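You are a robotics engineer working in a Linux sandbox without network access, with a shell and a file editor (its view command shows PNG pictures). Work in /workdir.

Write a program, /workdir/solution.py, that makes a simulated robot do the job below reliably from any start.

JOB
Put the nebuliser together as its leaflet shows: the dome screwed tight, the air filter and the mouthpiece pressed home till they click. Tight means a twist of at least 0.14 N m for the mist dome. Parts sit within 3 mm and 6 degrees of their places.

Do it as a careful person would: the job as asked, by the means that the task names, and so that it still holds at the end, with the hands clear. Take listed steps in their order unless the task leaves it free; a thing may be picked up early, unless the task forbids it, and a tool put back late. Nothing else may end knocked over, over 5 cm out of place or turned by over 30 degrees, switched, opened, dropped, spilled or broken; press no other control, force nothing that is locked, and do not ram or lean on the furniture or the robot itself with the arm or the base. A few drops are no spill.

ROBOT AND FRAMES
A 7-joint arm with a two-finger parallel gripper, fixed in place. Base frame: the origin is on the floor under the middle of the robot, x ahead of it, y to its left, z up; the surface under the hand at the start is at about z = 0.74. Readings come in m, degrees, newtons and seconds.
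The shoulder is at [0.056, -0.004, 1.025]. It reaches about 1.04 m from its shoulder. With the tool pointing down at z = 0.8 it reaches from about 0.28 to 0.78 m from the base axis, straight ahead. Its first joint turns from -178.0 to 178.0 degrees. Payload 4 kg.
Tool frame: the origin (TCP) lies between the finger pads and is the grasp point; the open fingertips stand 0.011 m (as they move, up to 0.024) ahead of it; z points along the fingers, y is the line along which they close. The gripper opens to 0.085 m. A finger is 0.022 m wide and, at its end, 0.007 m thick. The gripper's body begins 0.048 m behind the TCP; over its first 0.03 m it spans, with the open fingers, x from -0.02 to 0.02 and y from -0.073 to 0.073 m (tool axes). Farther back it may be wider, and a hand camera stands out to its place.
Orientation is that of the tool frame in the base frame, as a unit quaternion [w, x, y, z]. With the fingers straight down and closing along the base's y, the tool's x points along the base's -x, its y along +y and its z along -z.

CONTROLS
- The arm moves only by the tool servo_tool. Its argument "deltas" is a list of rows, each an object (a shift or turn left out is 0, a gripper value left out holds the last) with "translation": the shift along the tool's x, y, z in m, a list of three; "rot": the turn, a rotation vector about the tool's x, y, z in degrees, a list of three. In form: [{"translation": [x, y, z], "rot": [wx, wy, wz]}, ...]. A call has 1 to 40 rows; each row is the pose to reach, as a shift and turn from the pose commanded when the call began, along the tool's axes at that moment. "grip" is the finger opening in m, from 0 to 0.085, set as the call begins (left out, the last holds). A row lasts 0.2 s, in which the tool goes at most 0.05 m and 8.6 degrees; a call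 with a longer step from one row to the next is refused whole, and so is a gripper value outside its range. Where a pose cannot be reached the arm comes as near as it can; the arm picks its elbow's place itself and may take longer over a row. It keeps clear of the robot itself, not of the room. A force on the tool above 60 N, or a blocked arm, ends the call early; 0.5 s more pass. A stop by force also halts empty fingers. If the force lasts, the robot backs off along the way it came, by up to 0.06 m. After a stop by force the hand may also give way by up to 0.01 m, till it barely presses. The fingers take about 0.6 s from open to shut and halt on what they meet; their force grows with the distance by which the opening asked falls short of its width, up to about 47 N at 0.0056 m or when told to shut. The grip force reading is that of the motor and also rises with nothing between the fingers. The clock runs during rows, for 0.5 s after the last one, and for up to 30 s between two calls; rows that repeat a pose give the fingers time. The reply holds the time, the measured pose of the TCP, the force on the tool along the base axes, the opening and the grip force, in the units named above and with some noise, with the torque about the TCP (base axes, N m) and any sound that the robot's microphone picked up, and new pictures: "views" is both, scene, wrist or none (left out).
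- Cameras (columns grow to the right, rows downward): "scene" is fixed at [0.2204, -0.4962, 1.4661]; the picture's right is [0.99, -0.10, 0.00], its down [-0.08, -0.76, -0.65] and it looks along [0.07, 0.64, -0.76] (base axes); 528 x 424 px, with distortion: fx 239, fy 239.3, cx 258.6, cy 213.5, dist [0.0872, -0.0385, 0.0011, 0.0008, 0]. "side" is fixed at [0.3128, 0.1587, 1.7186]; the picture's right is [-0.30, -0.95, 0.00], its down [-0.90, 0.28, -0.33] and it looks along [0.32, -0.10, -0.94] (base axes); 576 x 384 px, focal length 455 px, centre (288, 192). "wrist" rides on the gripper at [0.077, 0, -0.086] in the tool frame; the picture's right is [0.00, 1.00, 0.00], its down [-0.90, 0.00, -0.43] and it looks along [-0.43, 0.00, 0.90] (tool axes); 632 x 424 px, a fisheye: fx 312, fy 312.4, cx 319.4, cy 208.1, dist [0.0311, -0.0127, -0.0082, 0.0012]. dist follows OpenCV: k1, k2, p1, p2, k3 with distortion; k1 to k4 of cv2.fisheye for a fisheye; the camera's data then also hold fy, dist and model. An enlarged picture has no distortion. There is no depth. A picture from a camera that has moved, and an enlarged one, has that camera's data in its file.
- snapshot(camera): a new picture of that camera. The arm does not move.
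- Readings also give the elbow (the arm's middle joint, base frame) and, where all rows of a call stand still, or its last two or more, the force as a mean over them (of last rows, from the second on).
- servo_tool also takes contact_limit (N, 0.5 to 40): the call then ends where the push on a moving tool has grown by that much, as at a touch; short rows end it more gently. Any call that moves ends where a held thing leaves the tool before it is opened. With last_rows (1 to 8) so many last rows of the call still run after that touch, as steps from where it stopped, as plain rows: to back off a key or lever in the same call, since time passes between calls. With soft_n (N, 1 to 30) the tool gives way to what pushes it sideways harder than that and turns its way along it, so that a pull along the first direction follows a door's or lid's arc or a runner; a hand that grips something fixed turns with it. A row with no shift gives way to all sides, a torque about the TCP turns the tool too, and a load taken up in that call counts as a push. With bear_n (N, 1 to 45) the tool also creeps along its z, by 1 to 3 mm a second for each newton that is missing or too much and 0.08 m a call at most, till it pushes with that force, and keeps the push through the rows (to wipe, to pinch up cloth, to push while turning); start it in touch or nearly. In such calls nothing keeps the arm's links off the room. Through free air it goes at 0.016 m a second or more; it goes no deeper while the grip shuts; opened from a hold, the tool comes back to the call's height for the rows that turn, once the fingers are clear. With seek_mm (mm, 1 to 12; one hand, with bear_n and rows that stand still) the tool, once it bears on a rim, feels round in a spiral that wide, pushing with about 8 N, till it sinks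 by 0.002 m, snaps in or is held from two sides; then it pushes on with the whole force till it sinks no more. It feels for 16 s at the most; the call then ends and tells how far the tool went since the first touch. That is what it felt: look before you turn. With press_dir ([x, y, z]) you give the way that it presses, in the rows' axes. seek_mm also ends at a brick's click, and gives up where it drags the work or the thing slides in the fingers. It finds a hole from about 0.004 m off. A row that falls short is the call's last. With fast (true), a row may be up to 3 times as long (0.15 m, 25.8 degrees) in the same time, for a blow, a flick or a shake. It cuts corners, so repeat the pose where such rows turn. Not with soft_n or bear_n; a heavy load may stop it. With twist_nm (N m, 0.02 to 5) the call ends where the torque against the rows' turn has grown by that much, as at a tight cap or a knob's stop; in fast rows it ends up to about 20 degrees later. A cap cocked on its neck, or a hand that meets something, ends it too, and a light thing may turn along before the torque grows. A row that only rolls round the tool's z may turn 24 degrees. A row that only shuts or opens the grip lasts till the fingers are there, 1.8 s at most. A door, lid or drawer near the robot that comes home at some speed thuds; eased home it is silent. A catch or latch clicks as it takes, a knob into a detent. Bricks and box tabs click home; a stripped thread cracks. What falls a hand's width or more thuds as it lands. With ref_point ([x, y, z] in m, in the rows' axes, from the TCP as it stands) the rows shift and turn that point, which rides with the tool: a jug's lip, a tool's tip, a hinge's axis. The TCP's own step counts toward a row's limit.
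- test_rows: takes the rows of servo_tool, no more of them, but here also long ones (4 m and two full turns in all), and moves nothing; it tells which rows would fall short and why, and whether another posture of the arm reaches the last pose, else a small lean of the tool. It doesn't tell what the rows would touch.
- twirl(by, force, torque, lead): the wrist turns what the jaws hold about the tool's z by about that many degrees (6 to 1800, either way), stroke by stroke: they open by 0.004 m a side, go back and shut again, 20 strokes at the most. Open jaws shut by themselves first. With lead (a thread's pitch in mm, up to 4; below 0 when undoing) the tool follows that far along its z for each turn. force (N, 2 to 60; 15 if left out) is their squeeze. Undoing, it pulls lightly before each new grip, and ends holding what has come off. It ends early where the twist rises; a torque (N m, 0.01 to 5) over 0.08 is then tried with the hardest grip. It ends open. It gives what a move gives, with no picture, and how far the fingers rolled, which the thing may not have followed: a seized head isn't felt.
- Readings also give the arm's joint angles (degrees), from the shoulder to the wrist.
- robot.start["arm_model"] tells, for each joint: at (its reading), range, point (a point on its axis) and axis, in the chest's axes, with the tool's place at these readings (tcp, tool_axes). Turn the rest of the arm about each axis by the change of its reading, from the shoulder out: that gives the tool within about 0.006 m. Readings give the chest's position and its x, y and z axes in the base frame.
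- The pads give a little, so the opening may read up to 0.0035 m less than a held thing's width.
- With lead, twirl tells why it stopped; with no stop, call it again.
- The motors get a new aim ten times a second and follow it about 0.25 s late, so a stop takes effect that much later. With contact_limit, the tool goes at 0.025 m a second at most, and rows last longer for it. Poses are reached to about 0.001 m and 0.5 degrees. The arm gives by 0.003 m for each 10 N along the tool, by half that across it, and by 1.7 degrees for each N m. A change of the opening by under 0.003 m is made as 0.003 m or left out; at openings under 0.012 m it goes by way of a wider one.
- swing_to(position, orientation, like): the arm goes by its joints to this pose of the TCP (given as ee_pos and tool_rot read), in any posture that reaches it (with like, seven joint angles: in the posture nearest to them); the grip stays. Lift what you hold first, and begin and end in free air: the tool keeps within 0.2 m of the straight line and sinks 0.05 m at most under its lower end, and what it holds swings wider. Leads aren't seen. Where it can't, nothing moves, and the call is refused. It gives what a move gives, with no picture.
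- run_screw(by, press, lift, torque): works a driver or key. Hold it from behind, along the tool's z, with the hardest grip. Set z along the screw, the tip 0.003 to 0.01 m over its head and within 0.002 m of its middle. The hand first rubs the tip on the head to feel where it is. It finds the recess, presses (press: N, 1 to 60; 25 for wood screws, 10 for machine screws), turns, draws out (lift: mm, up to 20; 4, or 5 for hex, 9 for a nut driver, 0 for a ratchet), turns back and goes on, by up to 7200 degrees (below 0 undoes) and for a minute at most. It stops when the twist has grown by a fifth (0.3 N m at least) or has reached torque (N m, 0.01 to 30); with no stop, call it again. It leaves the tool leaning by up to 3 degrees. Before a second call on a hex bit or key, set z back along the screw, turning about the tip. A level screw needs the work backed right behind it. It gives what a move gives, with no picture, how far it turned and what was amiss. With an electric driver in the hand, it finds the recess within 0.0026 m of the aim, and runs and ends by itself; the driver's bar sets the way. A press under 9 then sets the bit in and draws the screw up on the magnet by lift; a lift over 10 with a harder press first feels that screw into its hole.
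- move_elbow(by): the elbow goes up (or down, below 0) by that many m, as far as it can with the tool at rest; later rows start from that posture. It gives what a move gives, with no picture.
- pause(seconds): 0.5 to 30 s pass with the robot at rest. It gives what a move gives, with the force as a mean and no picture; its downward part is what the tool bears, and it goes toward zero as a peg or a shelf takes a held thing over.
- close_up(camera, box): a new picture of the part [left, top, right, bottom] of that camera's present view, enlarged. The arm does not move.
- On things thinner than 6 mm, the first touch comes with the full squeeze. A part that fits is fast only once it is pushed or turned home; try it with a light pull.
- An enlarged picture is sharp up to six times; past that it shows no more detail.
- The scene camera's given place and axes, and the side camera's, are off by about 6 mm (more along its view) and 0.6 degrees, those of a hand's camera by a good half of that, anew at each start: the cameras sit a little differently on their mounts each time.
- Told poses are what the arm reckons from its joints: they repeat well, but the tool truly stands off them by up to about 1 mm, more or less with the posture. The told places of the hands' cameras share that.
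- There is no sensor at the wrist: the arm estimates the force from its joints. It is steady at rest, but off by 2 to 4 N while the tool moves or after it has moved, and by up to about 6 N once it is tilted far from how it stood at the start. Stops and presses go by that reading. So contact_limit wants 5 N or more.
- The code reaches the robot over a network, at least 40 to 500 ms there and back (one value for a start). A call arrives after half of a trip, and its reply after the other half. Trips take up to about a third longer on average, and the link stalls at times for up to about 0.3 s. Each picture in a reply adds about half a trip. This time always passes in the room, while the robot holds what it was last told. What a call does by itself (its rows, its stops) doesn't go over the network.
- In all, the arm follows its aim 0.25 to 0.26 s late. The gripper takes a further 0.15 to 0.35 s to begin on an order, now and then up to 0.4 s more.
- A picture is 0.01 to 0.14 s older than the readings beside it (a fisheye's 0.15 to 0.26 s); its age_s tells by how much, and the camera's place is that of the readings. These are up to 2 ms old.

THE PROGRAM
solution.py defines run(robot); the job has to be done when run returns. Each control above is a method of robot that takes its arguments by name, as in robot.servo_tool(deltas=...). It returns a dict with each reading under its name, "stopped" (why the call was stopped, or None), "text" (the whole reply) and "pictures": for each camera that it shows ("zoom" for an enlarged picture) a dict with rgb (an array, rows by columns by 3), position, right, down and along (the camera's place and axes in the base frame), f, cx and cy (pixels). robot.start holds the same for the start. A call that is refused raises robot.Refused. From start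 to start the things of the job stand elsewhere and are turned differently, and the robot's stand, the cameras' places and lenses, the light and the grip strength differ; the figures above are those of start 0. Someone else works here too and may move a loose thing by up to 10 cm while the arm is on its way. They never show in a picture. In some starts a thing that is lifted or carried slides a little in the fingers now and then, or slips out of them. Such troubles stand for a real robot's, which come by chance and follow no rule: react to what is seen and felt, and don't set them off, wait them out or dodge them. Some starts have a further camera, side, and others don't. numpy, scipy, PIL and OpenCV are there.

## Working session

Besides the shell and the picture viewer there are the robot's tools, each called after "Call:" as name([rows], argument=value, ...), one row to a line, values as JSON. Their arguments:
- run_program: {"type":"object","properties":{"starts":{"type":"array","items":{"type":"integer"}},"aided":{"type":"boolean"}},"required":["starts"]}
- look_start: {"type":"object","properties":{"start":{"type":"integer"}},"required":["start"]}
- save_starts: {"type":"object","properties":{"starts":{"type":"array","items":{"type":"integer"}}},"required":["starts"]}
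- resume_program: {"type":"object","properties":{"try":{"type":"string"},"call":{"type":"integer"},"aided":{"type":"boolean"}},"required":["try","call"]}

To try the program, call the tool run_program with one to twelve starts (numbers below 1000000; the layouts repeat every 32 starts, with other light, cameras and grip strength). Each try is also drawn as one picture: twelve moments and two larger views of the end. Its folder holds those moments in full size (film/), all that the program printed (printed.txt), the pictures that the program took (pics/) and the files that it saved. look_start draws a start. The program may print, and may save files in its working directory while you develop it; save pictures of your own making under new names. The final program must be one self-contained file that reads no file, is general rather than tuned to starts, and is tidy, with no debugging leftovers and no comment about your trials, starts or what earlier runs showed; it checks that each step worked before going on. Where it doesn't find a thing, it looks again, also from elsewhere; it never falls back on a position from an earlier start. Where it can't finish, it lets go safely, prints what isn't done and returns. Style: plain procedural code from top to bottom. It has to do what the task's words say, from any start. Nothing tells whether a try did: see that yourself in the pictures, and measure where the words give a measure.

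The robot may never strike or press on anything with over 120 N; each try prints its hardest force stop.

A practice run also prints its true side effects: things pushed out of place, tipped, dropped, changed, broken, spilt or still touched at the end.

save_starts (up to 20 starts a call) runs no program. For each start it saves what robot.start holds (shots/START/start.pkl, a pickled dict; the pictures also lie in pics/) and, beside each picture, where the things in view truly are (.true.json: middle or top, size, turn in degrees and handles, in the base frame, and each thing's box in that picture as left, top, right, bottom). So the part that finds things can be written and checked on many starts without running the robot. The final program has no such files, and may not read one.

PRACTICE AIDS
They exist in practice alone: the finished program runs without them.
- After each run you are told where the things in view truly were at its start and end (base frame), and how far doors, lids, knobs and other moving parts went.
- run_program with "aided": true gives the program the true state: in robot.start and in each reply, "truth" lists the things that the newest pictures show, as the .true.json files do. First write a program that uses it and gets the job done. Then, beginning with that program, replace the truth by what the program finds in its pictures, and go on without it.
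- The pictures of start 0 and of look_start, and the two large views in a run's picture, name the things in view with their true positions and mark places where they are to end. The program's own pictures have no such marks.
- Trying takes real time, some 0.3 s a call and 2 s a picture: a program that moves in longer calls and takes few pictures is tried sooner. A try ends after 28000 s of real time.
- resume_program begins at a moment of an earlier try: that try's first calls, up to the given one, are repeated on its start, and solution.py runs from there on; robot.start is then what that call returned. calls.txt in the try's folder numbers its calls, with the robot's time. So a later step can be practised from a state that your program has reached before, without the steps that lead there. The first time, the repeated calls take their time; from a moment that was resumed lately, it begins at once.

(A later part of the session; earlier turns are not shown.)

```bash
cd /workdir && sed -n 1,520p solution.py
```

```text
"""Assemble the nebuliser: air filter, medicine cup, mist baffle, mist dome, mouthpiece.

Things are found by fitting their outlines to close-ups of the hand camera. Grasps and
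paths are chosen against a height map of all that was found. Poses are 4 x 4 matrices in
the base frame; shapes are written in mm, all else is in m and degrees.
"""
import cv2
import numpy as np
from scipy.spatial.transform import Rotation

MM = 0.001
X, Y, Z = np.eye(3)


# ---------------------------------------------------------------- geometry

def shift(vector):
    pose = np.eye(4)
    pose[:3, 3] = vector
    return pose


def turn(rotation_vector):
    pose = np.eye(4)
    pose[:3, :3] = Rotation.from_rotvec(rotation_vector, degrees=True).as_matrix()
    return pose


def turn_of(pose):
    return Rotation.from_matrix(pose[..., :3, :3]).as_rotvec(degrees=True)


def place(pose, points):
    """The points under a pose, or under each of a stack of poses."""
    if pose.ndim == 2:
        return points @ pose[:3, :3].T + pose[:3, 3]
    return points @ pose[:, :3, :3].transpose(0, 2, 1) + pose[:, None, :3, 3]


def unit(vectors):
    return vectors / (np.linalg.norm(vectors, axis=-1, keepdims=True) + 1e-12)


def angle(a, b):
    return np.degrees(np.arccos(np.clip((unit(a) * unit(b)).sum(-1), -1, 1)))


def turn_onto(a, b):
    """The smallest turn that takes direction a to direction b."""
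    return turn(unit(np.cross(a, b) + 1e-9 * Y) * angle(a, b))


def span(low, high, step):
    return np.linspace(low, high, int(np.ceil(abs(high - low) / step)) + 1)


def grid(*axes):
    return np.stack(np.meshgrid(*axes, indexing="ij"), -1).reshape(-1, len(axes))


inverse = np.linalg.inv


# ---------------------------------------------------------------- shapes

def lathe(profile, colours, rims, frame=np.eye(4)):
    """A turned piece: (radius, height) points, a colour letter for each stretch between
    them, and the points that show as a rim."""
    piece = {"cones": [], "edges": [], "skin": [], "paint": []}
    for (r0, z0), (r1, z1), colour in zip(profile, profile[1:], colours):
        piece["cones"].append((frame, np.array([r0, z0, r1, z1]) * MM))
        count = int(np.hypot(r1 - r0, z1 - z0) / 3) + 1
        for share in (np.arange(count) + 0.5) / count:
            points = place(frame, ring(r0 + (r1 - r0) * share, z0 + (z1 - z0) * share, 3)[1:] * MM)
            piece["skin"] += list(points)
            piece["paint"] += [colour] * len(points)
    for index in rims:
        points = place(frame, ring(*profile[index], 1.5) * MM)
        piece["edges"] += list(zip(points, points[1:]))
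    return piece


def ring(radius, height, step):
    around = span(0, 2 * np.pi, step / max(radius, step))
    return np.c_[radius * np.cos(around), radius * np.sin(around), height + 0 * around]


def lines(corners, step=2):
    """Sharp edges that run from corner to corner."""
    corners = np.array(corners, float)
    edges = []
    for a, b in zip(corners, corners[1:]):
        points = (a + (b - a) * span(0, 1, step / np.linalg.norm(b - a))[:, None]) * MM
        edges += list(zip(points, points[1:]))
    return {"edges": edges}


def rectangle(x0, x1, y0, y1, height):
    return [(x0, y0, height), (x1, y0, height), (x1, y1, height), (x0, y1, height), (x0, y0, height)]


def patch(points, colour):
    return {"skin": list(points * MM), "paint": [colour] * len(points)}


def shape(*pieces, **facts):
    def gather(key):
        return [item for piece in pieces for item in piece.get(key, [])]

    edges = np.array(gather("edges"))
    skin = np.array(gather("skin")).reshape(-1, 3)
    hull = np.r_[skin, edges[:, 0]]
    return dict(facts, edge=edges.mean(1), tangent=unit(edges[:, 1] - edges[:, 0]), skin=skin, hull=hull,
                paint=np.array(gather("paint")), middle=(hull.min(0) + hull.max(0)) / 2,
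                size=np.linalg.norm(np.ptp(hull, axis=0)) / 2,
                frames=np.array([frame for frame, _ in gather("cones")]).reshape(-1, 4, 4),
                cones=np.array([cone for _, cone in gather("cones")]).reshape(-1, 4))


def leaning(polar, heading=0):
    """A direction so many degrees off the z axis."""
    return (turn(Z * heading) @ turn(Y * polar))[:3, 2]


def bend(degrees):
    """The frame on the mouthpiece's centre line so far round its bend."""
    return shift(np.array([0, -13.7, 28.15]) * MM) @ turn(X * degrees) @ shift(Y * 13.7 * MM)


def casing_outline():
    corners = [ring(16, 70, 2.1)[quarter * 12:quarter * 12 + 13] + (79 * x, 49 * y, 0)
               for quarter, (x, y) in enumerate([(1, 1), (-1, 1), (-1, -1), (1, -1)])]
    return np.concatenate(corners + [corners[0][:1]])


def on_board(points):
    """Points of the leaflet's page, which leans back from its foot."""
    return place(turn(X * 60), np.array(points, float)) + (0, 0, 4)


COLLAR = np.array([-40, 5, 0]) * MM
PORT = np.array([58, 26, 0]) * MM
CASING = np.array([[(-96, -56, 0), (96, 56, 70)], [(-86, -66, 0), (86, 66, 70)]]) * MM

SHAPES = {
    "nebuliser": shape(
        lines(casing_outline()), lines(rectangle(27, 77, -47, -17, 70)),
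        lathe([(26, 70), (26, 82), (22.3, 82), (22.3, 60)], "---", [1, 2], shift(COLLAR)),
        lathe([(10.5, 70)], "", [0], shift(PORT)),
        patch(grid(span(-84, 84, 3), span(-63, 63, 3), [70]), "-"),
        patch(grid(span(-93, 93, 3), span(-54, 54, 3), [70]), "-"),
        patch(casing_outline() * (1, 1, 0), "-"),
        rests=[Z], round=False),
    "leaflet": shape(
        lines(on_board(rectangle(-210, 210, 0, 297, 0)), 6),
        patch(on_board(grid(span(-210, 210, 3), span(0, 297, 4), [0])), "-"),
        patch(grid(span(-210, 210, 3), span(150, 200, 3), [262]), "-"), patch(np.zeros((1, 3)), "-"),
        rests=[Z], round=False),
    "peg": shape(
        lines(rectangle(-35, 35, -35, 35, 12)),
        lathe([(8.4, 12), (8.4, 23), (7.9, 23.7), (0, 24)], "ooo", [0, 2]),
        patch(grid(span(-34, 34, 3), span(-34, 34, 3), [12]), "o"), patch(np.zeros((1, 3)), "-"),
        rests=[Z], round=False),
    "air filter": shape(
        lathe([(0, 0), (8.6, 0), (9.8, 1.2), (9.8, 14), (13.6, 14), (13.6, 26.3), (12.8, 27.7), (0, 28)],
              "---bbbb", [1, 2, 4, 6]),
        rests=[Z, X, leaning(75.6), -Z], round=True),
    "medicine cup": shape(
        lathe([(0, 0), (14.8, 0), (20.6, 26), (25, 26), (25, 28), (21, 28), (21, 40), (18.3, 40),
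               (12.5, 2), (0, 2)], "-ggggggg-", [1, 3, 4, 6, 7]),
        rests=[Z, leaning(68.6), -Z], round=True),
    "mist baffle": shape(
        lathe([(0, 0), (16, 0), (18.6, 7), (22, 7), (22, 9), (15, 9), (11, 9), (6.4, 9), (6.4, 26.8),
               (5.8, 27.9), (0, 28.3)], "yyyyy-yyyy", [1, 3, 4, 5, 6, 9]),
        rests=[Z, leaning(130)], round=True),
    "mist dome": shape(
        lathe([(26.2, 16), (26.2, 0), (29.4, 0), (29.4, 16), (29, 16), (29, 51.5), (26.2, 51.5), (13.5, 65),
               (9.6, 65), (9.6, 80.5), (8.4, 82), (0, 82)], "bbb--------", [1, 2, 3, 5, 6, 7, 8, 10]),
        rests=[Z, X], round=True),
    "mouthpiece": shape(
        lathe([(0, 17), (9.7, 17), (9.7, 0), (12.9, 0), (12.9, 20), (11.5, 20), (11.5, 29.5)],
              "--wwww", [2, 3, 4]),
        *[lathe([(11.5, -2.6), (11.5, 2.6)], "w", [], bend(degrees)) for degrees in (11.75, 23.5, 35.25)],
        lathe([(11.5, -1.4), (11.5, 21), (12.6, 21), (12.6, 24.4), (8.5, 24.4), (8.5, 8), (0, 8)],
              "wwww--", [2, 3, 4], bend(47)),
        rests=[Z, leaning(96), leaning(96, 180)], round=False),
}


def fingertips(opening):
    """How far the fingertips stand ahead of the TCP."""
    return np.sqrt(0.05715 ** 2 - (opening / 2 - 0.006) ** 2) - 0.03367


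def finger_boxes(opening):
    """Both fingers as boxes (lower and upper corner) in the tool frame."""
    boxes = np.array([[(-11, 0, -37.5), (11, 8, 0)], [(-13, 6, -30), (13, 15, -18)],
                      [(-14, 6, -40), (14, 23, -30)], [(-20, 1, -58), (20, 31, -40)]]) * MM
    boxes = boxes + (0, opening / 2, fingertips(opening))
    return np.r_[boxes, np.sort(boxes * (1, -1, 1), axis=1)]


def pad_edges(opening):
    """The edges of the finger pads that the hand camera sees."""
    pieces = []
    for side in (1, -1):
        edges = [[(11, 1.53, -36), (11, 1.53, -6)], [(11, 6.57, -36), (11, 6.57, -6)],
                 [(11, 1.8, -37.36), (11, 6.3, -37.36)], [(9.57, 0.5, -1.43), (9.57, 6, -1.43)],
                 [(-11, 0, -36), (-11, 0, -6)], [(-10, 0, -37.36), (10, 0, -37.36)]]
        for edge in edges:
            corners = np.add(edge, (0, opening / 2 / MM, fingertips(opening) / MM))
            pieces.append(lines(corners * (1, side, 1), 1))
    return shape(*pieces)


# ---------------------------------------------------------------- vision

MOUNT = shift((0.077, 0, -0.0857)) @ turn(Y * -25.5) @ turn(Z * 90)
HUES = {"b": (-0.48, 0.39), "g": (-0.45, -0.23), "y": (0.26, -0.85), "o": (0.24, -0.31), "w": (0, 0.01)}

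TABLE = 0.74

world = {}


def make_view(picture, tool_place, opening):
    """A close-up with its edge slopes and the pose of the tool when it was taken."""
    told = np.c_[picture["right"], picture["down"], picture["along"]]
    tool = shift(tool_place)
    tool[:3, :3] = Rotation.from_matrix(told @ MOUNT[:3, :3].T).as_matrix()
    return softened({"light": np.log(picture["rgb"].astype(np.float32) + 8), "tool": tool, "opening": opening,
                     "f": picture["f"], "centre": np.array([picture["cx"], picture["cy"]])}, 1)


def softened(view, blur):
    light = cv2.GaussianBlur(view["light"], (0, 0), blur)
    return dict(view, light=light, du=cv2.Sobel(light, -1, 1, 0, scale=blur / 8),
                dv=cv2.Sobel(light, -1, 0, 1, scale=blur / 8))


def camera(view):
    return view["tool"] @ world["mount"]


def project(view, points):
    seen = place(inverse(camera(view)), points)
    return seen[:, :2] / np.maximum(seen[:, 2:], 1e-3) * view["f"] + view["centre"]


def disc(size):
    return cv2.getStructuringElement(cv2.MORPH_ELLIPSE, (size, size))


def sample(image, pixels):
    pixels = pixels.astype(np.float32)
    return cv2.remap(image, pixels[..., 0], pixels[..., 1], cv2.INTER_LINEAR)


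def hidden(thing, points, eye):
    """Which points of a shape the shape itself hides from the eye (in its own frame)."""
    frames = inverse(thing["frames"])
    x, y, z = place(frames, points).T
    dx, dy, dz = (unit(eye - points) @ frames[:, :3, :3].transpose(0, 2, 1)).T
    r0, z0, r1, z1 = thing["cones"].T
    flare = (r1 - r0) / (z1 - z0 + 1e-6)
    radius, growth = r0 + flare * (z - z0), flare * dz
    a, b, c = dx * dx + dy * dy - growth ** 2, x * dx + y * dy - radius * growth, x * x + y * y - radius ** 2
    root = np.sqrt(np.maximum(b * b - a * c, 0))
    covered = np.zeros(len(points), bool)
    for distance in ((root - b) / a, (-root - b) / a):
        share = (z + distance * dz - z0) / (z1 - z0 + 1e-6)
        covered |= ((root > 0) & (distance > 1.5 * MM) & (share > 0) & (share < 1)).any(1)
    return covered


def behind(boxes, frame, points, eye):
    """Which points these boxes, given in a frame, hide from the eye."""
    start = place(inverse(frame), points)[:, None, None]
    passes = np.sort((boxes - start) / (place(inverse(frame), eye) - start + 1e-9), axis=2)
    return (np.maximum(passes[:, :, 0].max(2), 0) < passes[:, :, 1].min(2)).any(1)


def in_sight(view, thing, points):
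    """Which points of a thing are in the picture and not behind a finger or another thing."""
    pixels = project(view, points)
    shown = (pixels > 2).all(1) & (pixels < np.array(view["light"].shape[1::-1]) - 3).all(1)
    if "shape" in view:
        return shown
    eye = camera(view)[:3, 3]
    shown &= ~behind(finger_boxes(view["opening"] + 2 * MM), view["tool"], points, eye)
    for name, pose in world["poses"].items():
        other = SHAPES[name]
        if other is thing or name == "leaflet" or not (np.abs(points - pose[:3, 3]) < 0.2).all(1).any():
            continue
        if name == "nebuliser":
            shown &= ~behind(CASING, pose, points, eye)
        shown &= ~hidden(other, place(inverse(pose), points), place(inverse(pose), eye))
    return shown


def outline(thing, pose, eye):
    """Points and directions of the rims and silhouettes that show from the eye."""
    eye = place(inverse(pose), eye)
    points, tangents = [thing["edge"]], [thing["tangent"]]
    for frame, (r0, z0, r1, z1) in zip(thing["frames"], thing["cones"]):
        if z1 - z0 < MM:
            continue
        x, y, z = place(inverse(frame), eye)
        grazing = (r0 + (r1 - r0) * (z - z0) / (z1 - z0)) / np.hypot(x, y)
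        if abs(grazing) < 1:
            count = int((z1 - z0) / 1.5 / MM) + 1
            for around in np.arctan2(y, x) + np.arccos(grazing) * np.array([1, -1]):
                a, b = place(frame, np.array([r0, r1])[:, None] * (np.cos(around), np.sin(around), 0)
                             + np.outer([z0, z1], Z))
                points.append(a + np.outer((np.arange(count) + 0.5) / count, b - a))
                tangents.append(np.tile(unit(b - a), (count, 1)))
    points, tangents = np.concatenate(points), np.concatenate(tangents)
    shown = ~hidden(thing, points, eye)
    return place(pose, points[shown]), tangents[shown] @ pose[:3, :3].T


def painted(thing, pose, eye):
    """Some points of known colour that show from the eye, and their colour letters."""
    chosen = np.flatnonzero(thing["paint"] != "-")
    chosen = chosen[::len(chosen) // 100 + 1]
    chosen = chosen[~hidden(thing, thing["skin"][chosen], place(inverse(pose), eye))]
    return place(pose, thing["skin"][chosen]), thing["paint"][chosen]


def likeness(light, colour):
    """From 0 to 1, how near pixels are to a colour, with the table taken as grey."""
    light = light - world["grey"]
    hue = light[..., [0, 2]] - light[..., 1:2]
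    wanted = np.array(HUES[colour], np.float32)
    depth = np.clip(hue @ wanted / (wanted @ wanted), 0.75, 2)
    miss = ((hue - depth[..., None] * wanted) ** 2).sum(-1)
    return np.exp(-miss / 0.04) * np.clip((light.max(-1) + 1.3) / 0.5, 0, 1)


def edge_strength(view, pixels, normals):
    """The picture's slope across each normal, where it runs that way, at rows of pixels."""
    du, dv = sample(view["du"], pixels), sample(view["dv"], pixels)
    nu, nv = normals[:, :1, None], normals[:, 1:, None]
    across = np.linalg.norm(du * nu + dv * nv, axis=2)
    return across, across > 2.5 * np.linalg.norm(du * nv - dv * nu, axis=2)


def nearest_edges(view, points, tangents, reach):
    """For outline points: the direction that moves each across its edge in the picture,
    how far that way the best edge lies, and how clear that edge is."""
    lens = camera(view)
    pixels = project(view, points)
    normals = unit(project(view, points + 0.1 * MM * tangents) - pixels)[:, ::-1] * (1, -1)
    pixel = np.median(place(inverse(lens), points)[:, 2]) / view["f"]
    reach = max(reach / pixel, 1.5)
    steps = np.arange(-int(reach) - 1, int(reach) + 1.1, 0.5)
    slope, aligned = edge_strength(view, pixels[:, None] + normals[:, None] * steps[:, None], normals)
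    before, here, after = slope[:, :-2], slope[:, 1:-1], slope[:, 2:]
    clear = (here >= before) & (here > after) & aligned[:, 1:-1] & (here > 0.008)
    clear = clear * here / (here + 0.02)
    best = np.arange(len(points)), (clear * np.exp(-(steps[1:-1] / reach) ** 2)).argmax(1)
    fine = 0.25 * (before - after) / np.minimum(before - 2 * here + after, -1e-9)
    ways = np.c_[normals, -(normals * (pixels - view["centre"])).sum(1) / view["f"]] @ lens[:3, :3].T
    return ways, (steps[1:-1][best[1]] + np.clip(fine[best], -0.5, 0.5)) * pixel, clear[best]


def votes_for(view, thing, pose, moves):
    """How well the outline lies on the picture's edges after each of these shifts."""
    points, tangents = (values[::3] for values in outline(thing, pose, camera(view)[:3, 3]))
    normals = unit(project(view, points + 0.1 * MM * tangents) - project(view, points))[:, ::-1] * (1, -1)
    pixels = project(view, (points[:, None] + moves).reshape(-1, 3)).reshape(len(points), -1, 2)
    slope, aligned = edge_strength(view, pixels, normals)
    return (aligned * slope / (slope + 0.02)).mean(0)


def slide(view, thing, pose, reach):
    """The pose moved level to where its outline lies best."""
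    steps = np.linspace(-reach, reach, 31)
    moves = grid(steps, steps, [0])
    votes = votes_for(view, thing, pose, moves).reshape(31, 31)
    return shift(moves[cv2.GaussianBlur(votes, (0, 0), 1).argmax()]) @ pose


def fit(views, thing, pose, slack, reach=3 * MM, floor=None, axes=np.eye(3), prior=None):
    """Fit a shape's pose to views. slack says how far it may shift (mm) and turn (degrees)
    from the prior along the axes; with floor its lowest point stays at that height."""
    prior = pose if prior is None else prior
    stiffness = np.kron(np.eye(2), axes.T) / np.r_[np.multiply(slack[:3], MM), np.radians(slack[3:])][:, None]
    for reach in np.geomspace(reach, 0.5 * MM, 6):
        pivot = place(pose, thing["middle"])
        rows, gaps, weights = [np.zeros((0, 6))], [[]], [[]]
        for view in views:
            points, tangents = outline(view.get("shape", thing), pose, camera(view)[:3, 3])
            shown = in_sight(view, thing, points)
            if shown.any():
                ways, gap, clear = nearest_edges(view, points[shown], tangents[shown], reach)
                rows.append(np.c_[ways, np.cross(points[shown] - pivot, ways)])
                gaps.append(gap)
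                weights.append(clear)
        rows, gaps, weights = map(np.concatenate, (rows, gaps, weights))
        ties = stiffness
        strain = stiffness @ np.r_[place(prior, thing["middle"]) - pivot,
                                   np.radians(turn_of(prior @ inverse(pose)))]
        if floor is not None:
            hull = place(pose, thing["hull"])
            foot = hull[hull[:, 2] < hull[:, 2].min() + 0.5 * MM].mean(0)
            ties = np.r_[ties, [np.r_[Z, np.cross(foot - pivot, Z)] / (0.2 * MM)]]
            strain = np.r_[strain, (floor - hull[:, 2].min()) / (0.2 * MM)]
        step = np.zeros(6)
        for softness in (1, 0.5, 0.3, 0.3):
            trust = weights / (1 + ((gaps - rows @ step) / (softness * reach)) ** 2) / (0.6 * MM) ** 2
            step = np.linalg.solve((rows.T * trust) @ rows + ties.T @ ties,
                                   (rows.T * trust) @ gaps + ties.T @ strain)
        pose = shift(pivot + step[:3]) @ turn(np.degrees(step[3:])) @ shift(-pivot) @ pose
    return pose


def agreement(view, thing, pose):
    """From 0 to 1, how well a view shows the shape in this pose, in outline and in colour."""
    eye = camera(view)[:3, 3]
    points, tangents = outline(thing, pose, eye)
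    shown = in_sight(view, thing, points)
    if shown.sum() < 20:
        return 0.0
    _, _, clear = nearest_edges(view, points[shown], tangents[shown], 0.4 * MM)
    score = np.minimum(clear * 2, 1).sum() / max(shown.sum(), 0.5 * len(points))
    points, colours = painted(thing, pose, eye)
    shown = in_sight(view, thing, points)
    if shown.any():
        light = sample(view["light"], project(view, points[shown])[None])[0]
        alike = np.concatenate([likeness(light[colours[shown] == colour], colour) for colour in set(colours)])
        score *= min((alike.sum() + 3) / (len(alike) + 3) / 0.6, 1)
    return float(score)


def resting(thing, up, heading, spot, floor):
    """The pose with the shape's direction up pointing upward and its middle over the spot."""
    pose = turn(Z * heading) @ turn_onto(up, Z)
    middle = place(pose, thing["middle"])
    return shift((*(spot[:2] - middle[:2]), floor - place(pose, thing["hull"])[:, 2].min())) @ pose


def settle(views, thing, pose, floor, reach=3 * MM):
    """Fit a thing that rests at this height."""
    standing = abs(pose[2, 2]) > 0.9999
    lean = 1e-4 if standing else 4 if thing["round"] else 15
    return fit(views, thing, pose, (20, 20, 20, lean, lean, 30), reach, floor)


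def plan_view(view, centre, count, cell, height):
    """The view as it falls on a level square of count x count cells, and where it does."""
    steps = (np.arange(count) - count // 2) * cell
    points = grid(centre[0] + steps, centre[1] + steps, [height])
    pixels = project(view, points).reshape(count, count, 2)
    blur = 0.4 * np.linalg.norm(pixels[count // 2 + 1, count // 2] - pixels[count // 2, count // 2])
    light = sample(cv2.GaussianBlur(view["light"], (0, 0), max(blur, 0.1)), pixels)
    return light, pixels


def uncovered(view, names):
    """A mask of the pixels that neither the fingers nor these things cover."""
    mask = np.zeros(view["light"].shape[:2], np.uint8)
    mask[4:-4, 4:-4] = 1
    solids = [place(view["tool"], grid(*box.T)) for box in finger_boxes(view["opening"])]
    for name in names:
        points = place(world["poses"][name], SHAPES[name]["hull"][::7])
        solids.append(np.r_[points, points * (1, 1, 0) + Z * TABLE])
    for points in solids:
        cv2.fillConvexPoly(mask, cv2.convexHull(project(view, points).clip(-9999, 9999).astype(np.int32)), 0)
    return mask


def best_first(scored):
    return sorted(scored, key=lambda item: -item[0])


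def guesses(view, name, ups, centre, radius, floor, covered):
    """Rough poses of a thing that rests within radius of centre with one of these sides up."""
    thing = SHAPES[name]
    cell = max(2 * MM, thing["size"] / 40)
    margin = int(1.6 * thing["size"] / cell) + 2
    count = 2 * int(radius / cell) + 1
    height = floor + thing["middle"][2]
    light, pixels = plan_view(view, centre, 2 * (count + 2 * margin) - 1, cell / 2, height)
    free = sample(uncovered(view, covered).astype(np.float32), pixels)
    dx, dy = (cv2.Sobel(light, -1, *order, scale=1 / 8) for order in ((0, 1), (1, 0)))
    maps = {}
    for sector in range(8):
        c, s = np.cos(sector * np.pi / 8), np.sin(sector * np.pi / 8)
        slope = np.maximum(np.linalg.norm(dy * c - dx * s, axis=2) - 2 * np.linalg.norm(dx * c + dy * s, axis=2), 0)
        maps[sector] = cv2.dilate((free * slope / (slope + 0.03)).astype(np.float32), np.ones((3, 3)))
    clutter = cv2.blur(np.mean(list(maps.values()), 0), (5, 5))
    maps = {sector: strength - clutter for sector, strength in maps.items()}
    maps.update({colour: 0.5 * free * likeness(light, colour) for colour in set(thing["paint"]) - {"-"}})
    if "w" in maps:
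        maps["w"] *= np.minimum(cv2.morphologyEx(light.mean(2), cv2.MORPH_TOPHAT, disc(31)) / 0.15, 1)
    maps = {key: cv2.blur(value.astype(np.float32), (3, 3))[::2, ::2].copy() for key, value in maps.items()}

    eye = camera(view)[:3, 3]

    def flatten(points):
        flat = eye[:2] + (points[:, :2] - eye[:2]) * (eye[2] - height) / (eye[2] - points[:, 2:])
        return (flat - centre[:2]) / cell

    peaks = []
    for up in ups:
        step = 360 if thing["round"] and abs(up[2]) > 0.99 else min(15, int(0.7 / thing["size"]))
        tried = []
        for heading in range(0, 360, step):
            pose = resting(thing, up, heading, centre, floor)
            points, tangents = (values[::2] for values in outline(thing, pose, eye))
            along = flatten(points + MM * tangents) - flatten(points)
            sectors = np.round(np.arctan2(along[:, 1], along[:, 0]) * 8 / np.pi).astype(int) % 8
            votes = np.zeros((count, count), np.float32)
            for points, keys in ((points, sectors), painted(thing, pose, eye)):
                cells = np.round(flatten(points)).astype(int).clip(-margin, margin) + margin
                for (i, j), key in zip(cells, keys):
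                    votes += maps[key][i:i + count, j:j + count] / np.float32(len(keys))
            offset = (np.array(np.unravel_index(votes.argmax(), votes.shape)) - count // 2) * cell
            tried.append((votes.max(), shift((*offset, 0)) @ pose))
```

Call:
run_program(starts=[106,107,108,109,110,111,112,113,114,115,116,117])

```text
start 106: the program ran to its end; ended at 916 s after 455 calls; force stops 0; side effects: none; picture: runs/053_start106/film.png
truly, at the start (base frame, m): nebuliser middle [0.584, -0.03, 0.781], turned -20.0 degrees; medicine cup middle [0.547, 0.124, 0.76], turned 79.0 degrees; mist baffle middle [0.688, 0.121, 0.754], turned 118.0 degrees; air filter middle [0.498, 0.204, 0.754], turned -35.0 degrees; mist dome middle [0.63, -0.207, 0.769], turned 102.0 degrees; mouthpiece middle [0.444, -0.341, 0.752], turned 109.0 degrees; drying peg middle [0.515, -0.28, 0.752], turned -90.0 degrees; nebuliser leaflet middle [0.869, -0.076, 0.873], turned -93.0 degrees
truly, at the end (base frame, m): nebuliser middle [0.584, -0.031, 0.781], turned -24.0 degrees; medicine cup middle [0.55, -0.01, 0.816], turned 55.0 degrees; mist baffle middle [0.549, -0.01, 0.843], turned 95.0 degrees; air filter middle [0.647, -0.03, 0.81], turned -59.0 degrees; mist dome middle [0.549, -0.01, 0.852], turned 111.0 degrees; mouthpiece middle [0.547, -0.016, 0.907], turned -24.0 degrees; drying peg middle [0.515, -0.28, 0.752], turned -90.0 degrees
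The nebuliser is assembled.

start 107: the program ran to its end; ended at 1023 s after 505 calls; force stops 0; side effects: none; picture: runs/053_start107/film.png
truly, at the start (base frame, m): nebuliser middle [0.578, 0.025, 0.781], turned 152.0 degrees; medicine cup middle [0.542, 0.274, 0.76], turned -92.0 degrees; mist baffle middle [0.414, -0.027, 0.754], turned -90.0 degrees; air filter middle [0.412, 0.088, 0.754], turned 66.0 degrees; mist dome middle [0.504, -0.126, 0.769], turned 139.0 degrees; mouthpiece middle [0.642, -0.157, 0.752], turned -101.0 degrees; drying peg middle [0.465, -0.23, 0.752], turned -90.0 degrees
truly, at the end (base frame, m): nebuliser middle [0.578, 0.025, 0.781], turned 152.0 degrees; medicine cup middle [0.612, 0.002, 0.816], turned -121.0 degrees; mist baffle middle [0.611, 0.002, 0.843], turned -118.0 degrees; air filter middle [0.515, 0.029, 0.81], turned 37.0 degrees; mist dome middle [0.611, 0.002, 0.852], turned 52.0 degrees; mouthpiece middle [0.615, 0.008, 0.907], turned 152.0 degrees; drying peg middle [0.465, -0.23, 0.752], turned -90.0 degrees
The nebuliser is assembled.

start 108: the program ran to its end; ended at 808 s after 436 calls; force stops 0; side effects: none; picture: runs/053_start108/film.png
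truly, at the start (base frame, m): nebuliser middle [0.662, -0.253, 0.781], turned 84.0 degrees; medicine cup middle [0.745, 0.177, 0.76], turned 80.0 degrees; mist baffle middle [0.485, 0.234, 0.754], turned 169.0 degrees; air filter middle [0.57, 0.141, 0.754], turned -150.0 degrees; mist dome middle [0.617, -0.05, 0.769], turned -175.0 degrees; mouthpiece middle [0.71, 0.018, 0.752], turned -74.0 degrees
truly, at the end (base frame, m): nebuliser middle [0.662, -0.253, 0.781], turned 82.0 degrees; medicine cup middle [0.652, -0.292, 0.816], turned 41.0 degrees; mist baffle middle [0.652, -0.292, 0.843], turned 161.0 degrees; air filter middle [0.645, -0.192, 0.81], turned 157.0 degrees; mist dome middle [0.652, -0.292, 0.852], turned -99.0 degrees; mouthpiece middle [0.658, -0.293, 0.906], turned 82.0 degrees; drying peg middle [0.515, -0.23, 0.752], turned -90.0 degrees
The nebuliser is assembled.

start 109: the program ran to its end; ended at 755 s after 416 calls; force stops 0; side effects: none; picture: runs/053_start109/film.png
truly, at the start (base frame, m): nebuliser middle [0.552, -0.029, 0.781], turned -87.0 degrees; medicine cup middle [0.483, 0.347, 0.76], turned -127.0 degrees; mist baffle middle [0.526, 0.166, 0.754], turned 79.0 degrees; air filter middle [0.588, 0.224, 0.754], turned 52.0 degrees; mist dome middle [0.65, -0.251, 0.769], turned -165.0 degrees; mouthpiece middle [0.661, 0.068, 0.752], turned 175.0 degrees; drying peg middle [0.515, -0.18, 0.752], turned -90.0 degrees
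truly, at the end (base frame, m): nebuliser middle [0.553, -0.028, 0.781], turned -88.0 degrees; medicine cup middle [0.556, 0.011, 0.816], turned -110.0 degrees; mist baffle middle [0.556, 0.011, 0.843], turned 97.0 degrees; air filter middle [0.581, -0.085, 0.81], turned 9.0 degrees; mist dome middle [0.556, 0.012, 0.852], turned -133.0 degrees; mouthpiece middle [0.549, 0.012, 0.906], turned -88.0 degrees; drying peg middle [0.515, -0.18, 0.752], turned -90.0 degrees
The nebuliser is assembled.

start 110: the program ran to its end; ended at 799 s after 430 calls; force stops 0; side effects: none; picture: runs/053_start110/film.png
truly, at the start (base frame, m): nebuliser middle [0.607, 0.0, 0.781], turned -106.0 degrees; medicine cup middle [0.611, 0.341, 0.76], turned 61.0 degrees; mist baffle middle [0.671, 0.213, 0.754], turned 96.0 degrees; air filter middle [0.604, 0.266, 0.754], turned -24.0 degrees; mist dome middle [0.754, -0.256, 0.769], turned 99.0 degrees; mouthpiece middle [0.617, -0.235, 0.752], turned 34.0 degrees; drying peg middle [0.565, -0.18, 0.752], turned -90.0 degrees
truly, at the end (base frame, m): nebuliser middle [0.606, 0.001, 0.781], turned -109.0 degrees; medicine cup middle [0.625, 0.037, 0.816], turned 42.0 degrees; mist baffle middle [0.625, 0.036, 0.843], turned 77.0 degrees; air filter middle [0.611, -0.062, 0.81], turned -29.0 degrees; mist dome middle [0.624, 0.037, 0.852], turned -109.0 degrees; mouthpiece middle [0.618, 0.04, 0.906], turned -109.0 degrees; drying peg middle [0.565, -0.18, 0.752], turned -90.0 degrees
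The nebuliser is assembled.

start 111: the program ran to its end; ended at 911 s after 483 calls; force stops 0; side effects: none; picture: runs/053_start111/film.png
truly, at the start (base frame, m): nebuliser middle [0.713, 0.059, 0.781], turned -76.0 degrees; medicine cup middle [0.581, 0.21, 0.76], turned -91.0 degrees; mist baffle middle [0.556, 0.057, 0.754], turned 4.0 degrees; air filter middle [0.584, -0.162, 0.754], turned 57.0 degrees; mist dome middle [0.667, -0.184, 0.769], turned -114.0 degrees; mouthpiece middle [0.487, -0.032, 0.752], turned 91.0 degrees; yellow lead middle [0.592, 0.417, 0.743]; blue lead middle [0.697, 0.324, 0.743]; yellow plug middle [0.698, 0.391, 0.746], turned -90.0 degrees; yellow plug middle [0.698, 0.443, 0.746], turned -90.0 degrees
truly, at the end (base frame, m): nebuliser middle [0.713, 0.059, 0.781], turned -78.0 degrees; medicine cup middle [0.709, 0.099, 0.816], turned -64.0 degrees; mist baffle middle [0.709, 0.099, 0.843], turned 46.0 degrees; air filter middle [0.751, 0.008, 0.81], turned 55.0 degrees; mist dome middle [0.709, 0.1, 0.852], turned -144.0 degrees; mouthpiece middle [0.702, 0.098, 0.907], turned -78.0 degrees
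The mist dome slipped out of the fingers; looking for it.
The nebuliser is assembled.

start 112: the program ran to its end; ended at 937 s after 449 calls; force stops 0; side effects: none; picture: runs/053_start112/film.png
truly, at the start (base frame, m): nebuliser middle [0.687, -0.035, 0.781], turned -45.0 degrees; medicine cup middle [0.59, 0.145, 0.76], turned -1.0 degrees; mist baffle middle [0.747, 0.234, 0.754], turned -170.0 degrees; air filter middle [0.736, 0.136, 0.754], turned 22.0 degrees; mist dome middle [0.609, -0.315, 0.769], turned 66.0 degrees; mouthpiece middle [0.67, -0.311, 0.752], turned 134.0 degrees; drying peg middle [0.615, -0.23, 0.752], turned -90.0 degrees
truly, at the end (base frame, m): nebuliser middle [0.687, -0.035, 0.781], turned -47.0 degrees; medicine cup middle [0.664, -0.003, 0.816], turned -32.0 degrees; mist baffle middle [0.664, -0.003, 0.843], turned 158.0 degrees; air filter middle [0.746, -0.059, 0.81], turned 6.0 degrees; mist dome middle [0.663, -0.002, 0.852], turned 73.0 degrees; mouthpiece middle [0.658, -0.007, 0.907], turned -48.0 degrees; drying peg middle [0.615, -0.23, 0.752], turned -90.0 degrees
The mouthpiece slipped out of the fingers; looking for it.
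The nebuliser is assembled.

start 113: the program ran to its end; ended at 904 s after 457 calls; force stops 0; side effects: none; picture: runs/053_start113/film.png
truly, at the start (base frame, m): nebuliser middle [0.589, -0.137, 0.781], turned 13.0 degrees; medicine cup middle [0.671, 0.128, 0.76], turned 35.0 degrees; mist baffle middle [0.527, 0.046, 0.754], turned -18.0 degrees; air filter middle [0.593, -0.015, 0.754], turned -19.0 degrees; mist dome middle [0.726, -0.315, 0.769], turned -5.0 degrees; mouthpiece middle [0.62, -0.372, 0.752], turned 33.0 degrees; drying peg middle [0.515, -0.33, 0.752], turned -90.0 degrees; nebuliser leaflet middle [0.87, -0.031, 0.873], turned -88.0 degrees
truly, at the end (base frame, m): nebuliser middle [0.589, -0.137, 0.781], turned 11.0 degrees; medicine cup middle [0.549, -0.14, 0.816], turned 47.0 degrees; mist baffle middle [0.548, -0.14, 0.843], turned -6.0 degrees; air filter middle [0.64, -0.1, 0.81], turned -8.0 degrees; mist dome middle [0.548, -0.14, 0.852], turned 122.0 degrees; mouthpiece middle [0.55, -0.147, 0.907], turned 11.0 degrees
The nebuliser is assembled.

start 114: the program ran to its end; ended at 1215 s after 624 calls; force stops 0; side effects: none; picture: runs/053_start114/film.png
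truly, at the start (base frame, m): nebuliser middle [0.669, 0.006, 0.781], turned -15.0 degrees; medicine cup middle [0.921, 0.32, 0.76], turned 98.0 degrees; mist baffle middle [0.687, 0.301, 0.754], turned -142.0 degrees; air filter middle [0.774, 0.144, 0.754], turned 174.0 degrees; mist dome middle [0.623, 0.183, 0.769], turned -81.0 degrees; mouthpiece middle [0.581, -0.225, 0.752], turned 35.0 degrees; drying peg middle [0.615, -0.18, 0.752], turned -90.0 degrees
truly, at the end (base frame, m): nebuliser middle [0.668, 0.006, 0.781], turned -16.0 degrees; medicine cup middle [0.631, 0.021, 0.816], turned -63.0 degrees; mist baffle middle [0.63, 0.021, 0.843], turned -155.0 degrees; air filter middle [0.731, 0.015, 0.81], turned 158.0 degrees; mist dome middle [0.631, 0.022, 0.852], turned 105.0 degrees; mouthpiece middle [0.629, 0.015, 0.907], turned -16.0 degrees; drying peg middle [0.615, -0.18, 0.752], turned -90.0 degrees
The mouthpiece slid in the fingers; aiming anew.
The mouthpiece slid in the fingers; aiming anew.
The nebuliser is assembled.

start 115: the program ran to its end; ended at 1000 s after 466 calls; force stops 0; side effects: none; picture: runs/053_start115/film.png
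truly, at the start (base frame, m): nebuliser middle [0.602, -0.011, 0.781], turned 165.0 degrees; medicine cup middle [0.647, 0.2, 0.76], turned 4.0 degrees; mist baffle middle [0.834, 0.308, 0.754], turned 49.0 degrees; air filter middle [0.544, 0.16, 0.754], turned 131.0 degrees; mist dome middle [0.691, -0.166, 0.769], turned 140.0 degrees; mouthpiece middle [0.717, -0.036, 0.755], turned 160.0 degrees; drying peg middle [0.565, -0.18, 0.752], turned -90.0 degrees
truly, at the end (base frame, m): nebuliser middle [0.603, -0.012, 0.781], turned 163.0 degrees; medicine cup middle [0.64, -0.029, 0.816], turned -13.0 degrees; mist baffle middle [0.639, -0.029, 0.843], turned 62.0 degrees; air filter middle [0.54, -0.019, 0.81], turned 114.0 degrees; mist dome middle [0.639, -0.028, 0.852], turned 132.0 degrees; mouthpiece middle [0.641, -0.022, 0.907], turned 163.0 degrees; drying peg middle [0.565, -0.18, 0.752], turned -90.0 degrees
The nebuliser is assembled.

start 116: the program ran to its end; ended at 887 s after 456 calls; force stops 0; side effects: none; picture: runs/053_start116/film.png
truly, at the start (base frame, m): nebuliser middle [0.748, 0.111, 0.781], turned 90.0 degrees; medicine cup middle [0.586, 0.234, 0.76], turned 145.0 degrees; mist baffle middle [0.666, 0.321, 0.754], turned -146.0 degrees; air filter middle [0.614, 0.403, 0.754], turned -50.0 degrees; mist dome middle [0.706, -0.149, 0.769], turned 85.0 degrees; mouthpiece middle [0.59, 0.048, 0.752], turned -88.0 degrees; drying peg middle [0.615, -0.18, 0.752], turned -90.0 degrees
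truly, at the end (base frame, m): nebuliser middle [0.748, 0.112, 0.781], turned 88.0 degrees; medicine cup middle [0.743, 0.072, 0.816], turned 143.0 degrees; mist baffle middle [0.742, 0.072, 0.843], turned -148.0 degrees; air filter middle [0.724, 0.17, 0.81], turned -101.0 degrees; mist dome middle [0.742, 0.072, 0.852], turned -106.0 degrees; mouthpiece middle [0.749, 0.072, 0.907], turned 88.0 degrees; drying peg middle [0.615, -0.18, 0.752], turned -90.0 degrees
The nebuliser is assembled.

start 117: the program ran to its end; ended at 912 s after 466 calls; force stops 0; side effects: none; picture: runs/053_start117/film.png
truly, at the start (base frame, m): nebuliser middle [0.641, -0.138, 0.781], turned 8.0 degrees; medicine cup middle [0.552, 0.182, 0.76], turned 157.0 degrees; mist baffle middle [0.608, 0.084, 0.754], turned 87.0 degrees; air filter middle [0.611, -0.013, 0.754], turned 49.0 degrees; mist dome middle [0.734, -0.297, 0.769], turned -147.0 degrees; mouthpiece middle [0.508, -0.424, 0.752], turned -177.0 degrees; drying peg middle [0.6, -0.344, 0.752], turned -104.0 degrees
truly, at the end (base frame, m): nebuliser middle [0.64, -0.136, 0.781], turned 6.0 degrees; medicine cup middle [0.599, -0.135, 0.816], turned 163.0 degrees; mist baffle middle [0.599, -0.136, 0.843], turned 93.0 degrees; air filter middle [0.695, -0.104, 0.81], turned 40.0 degrees; mist dome middle [0.6, -0.135, 0.852], turned 128.0 degrees; mouthpiece middle [0.6, -0.142, 0.906], turned 5.0 degrees
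The nebuliser is assembled.
```

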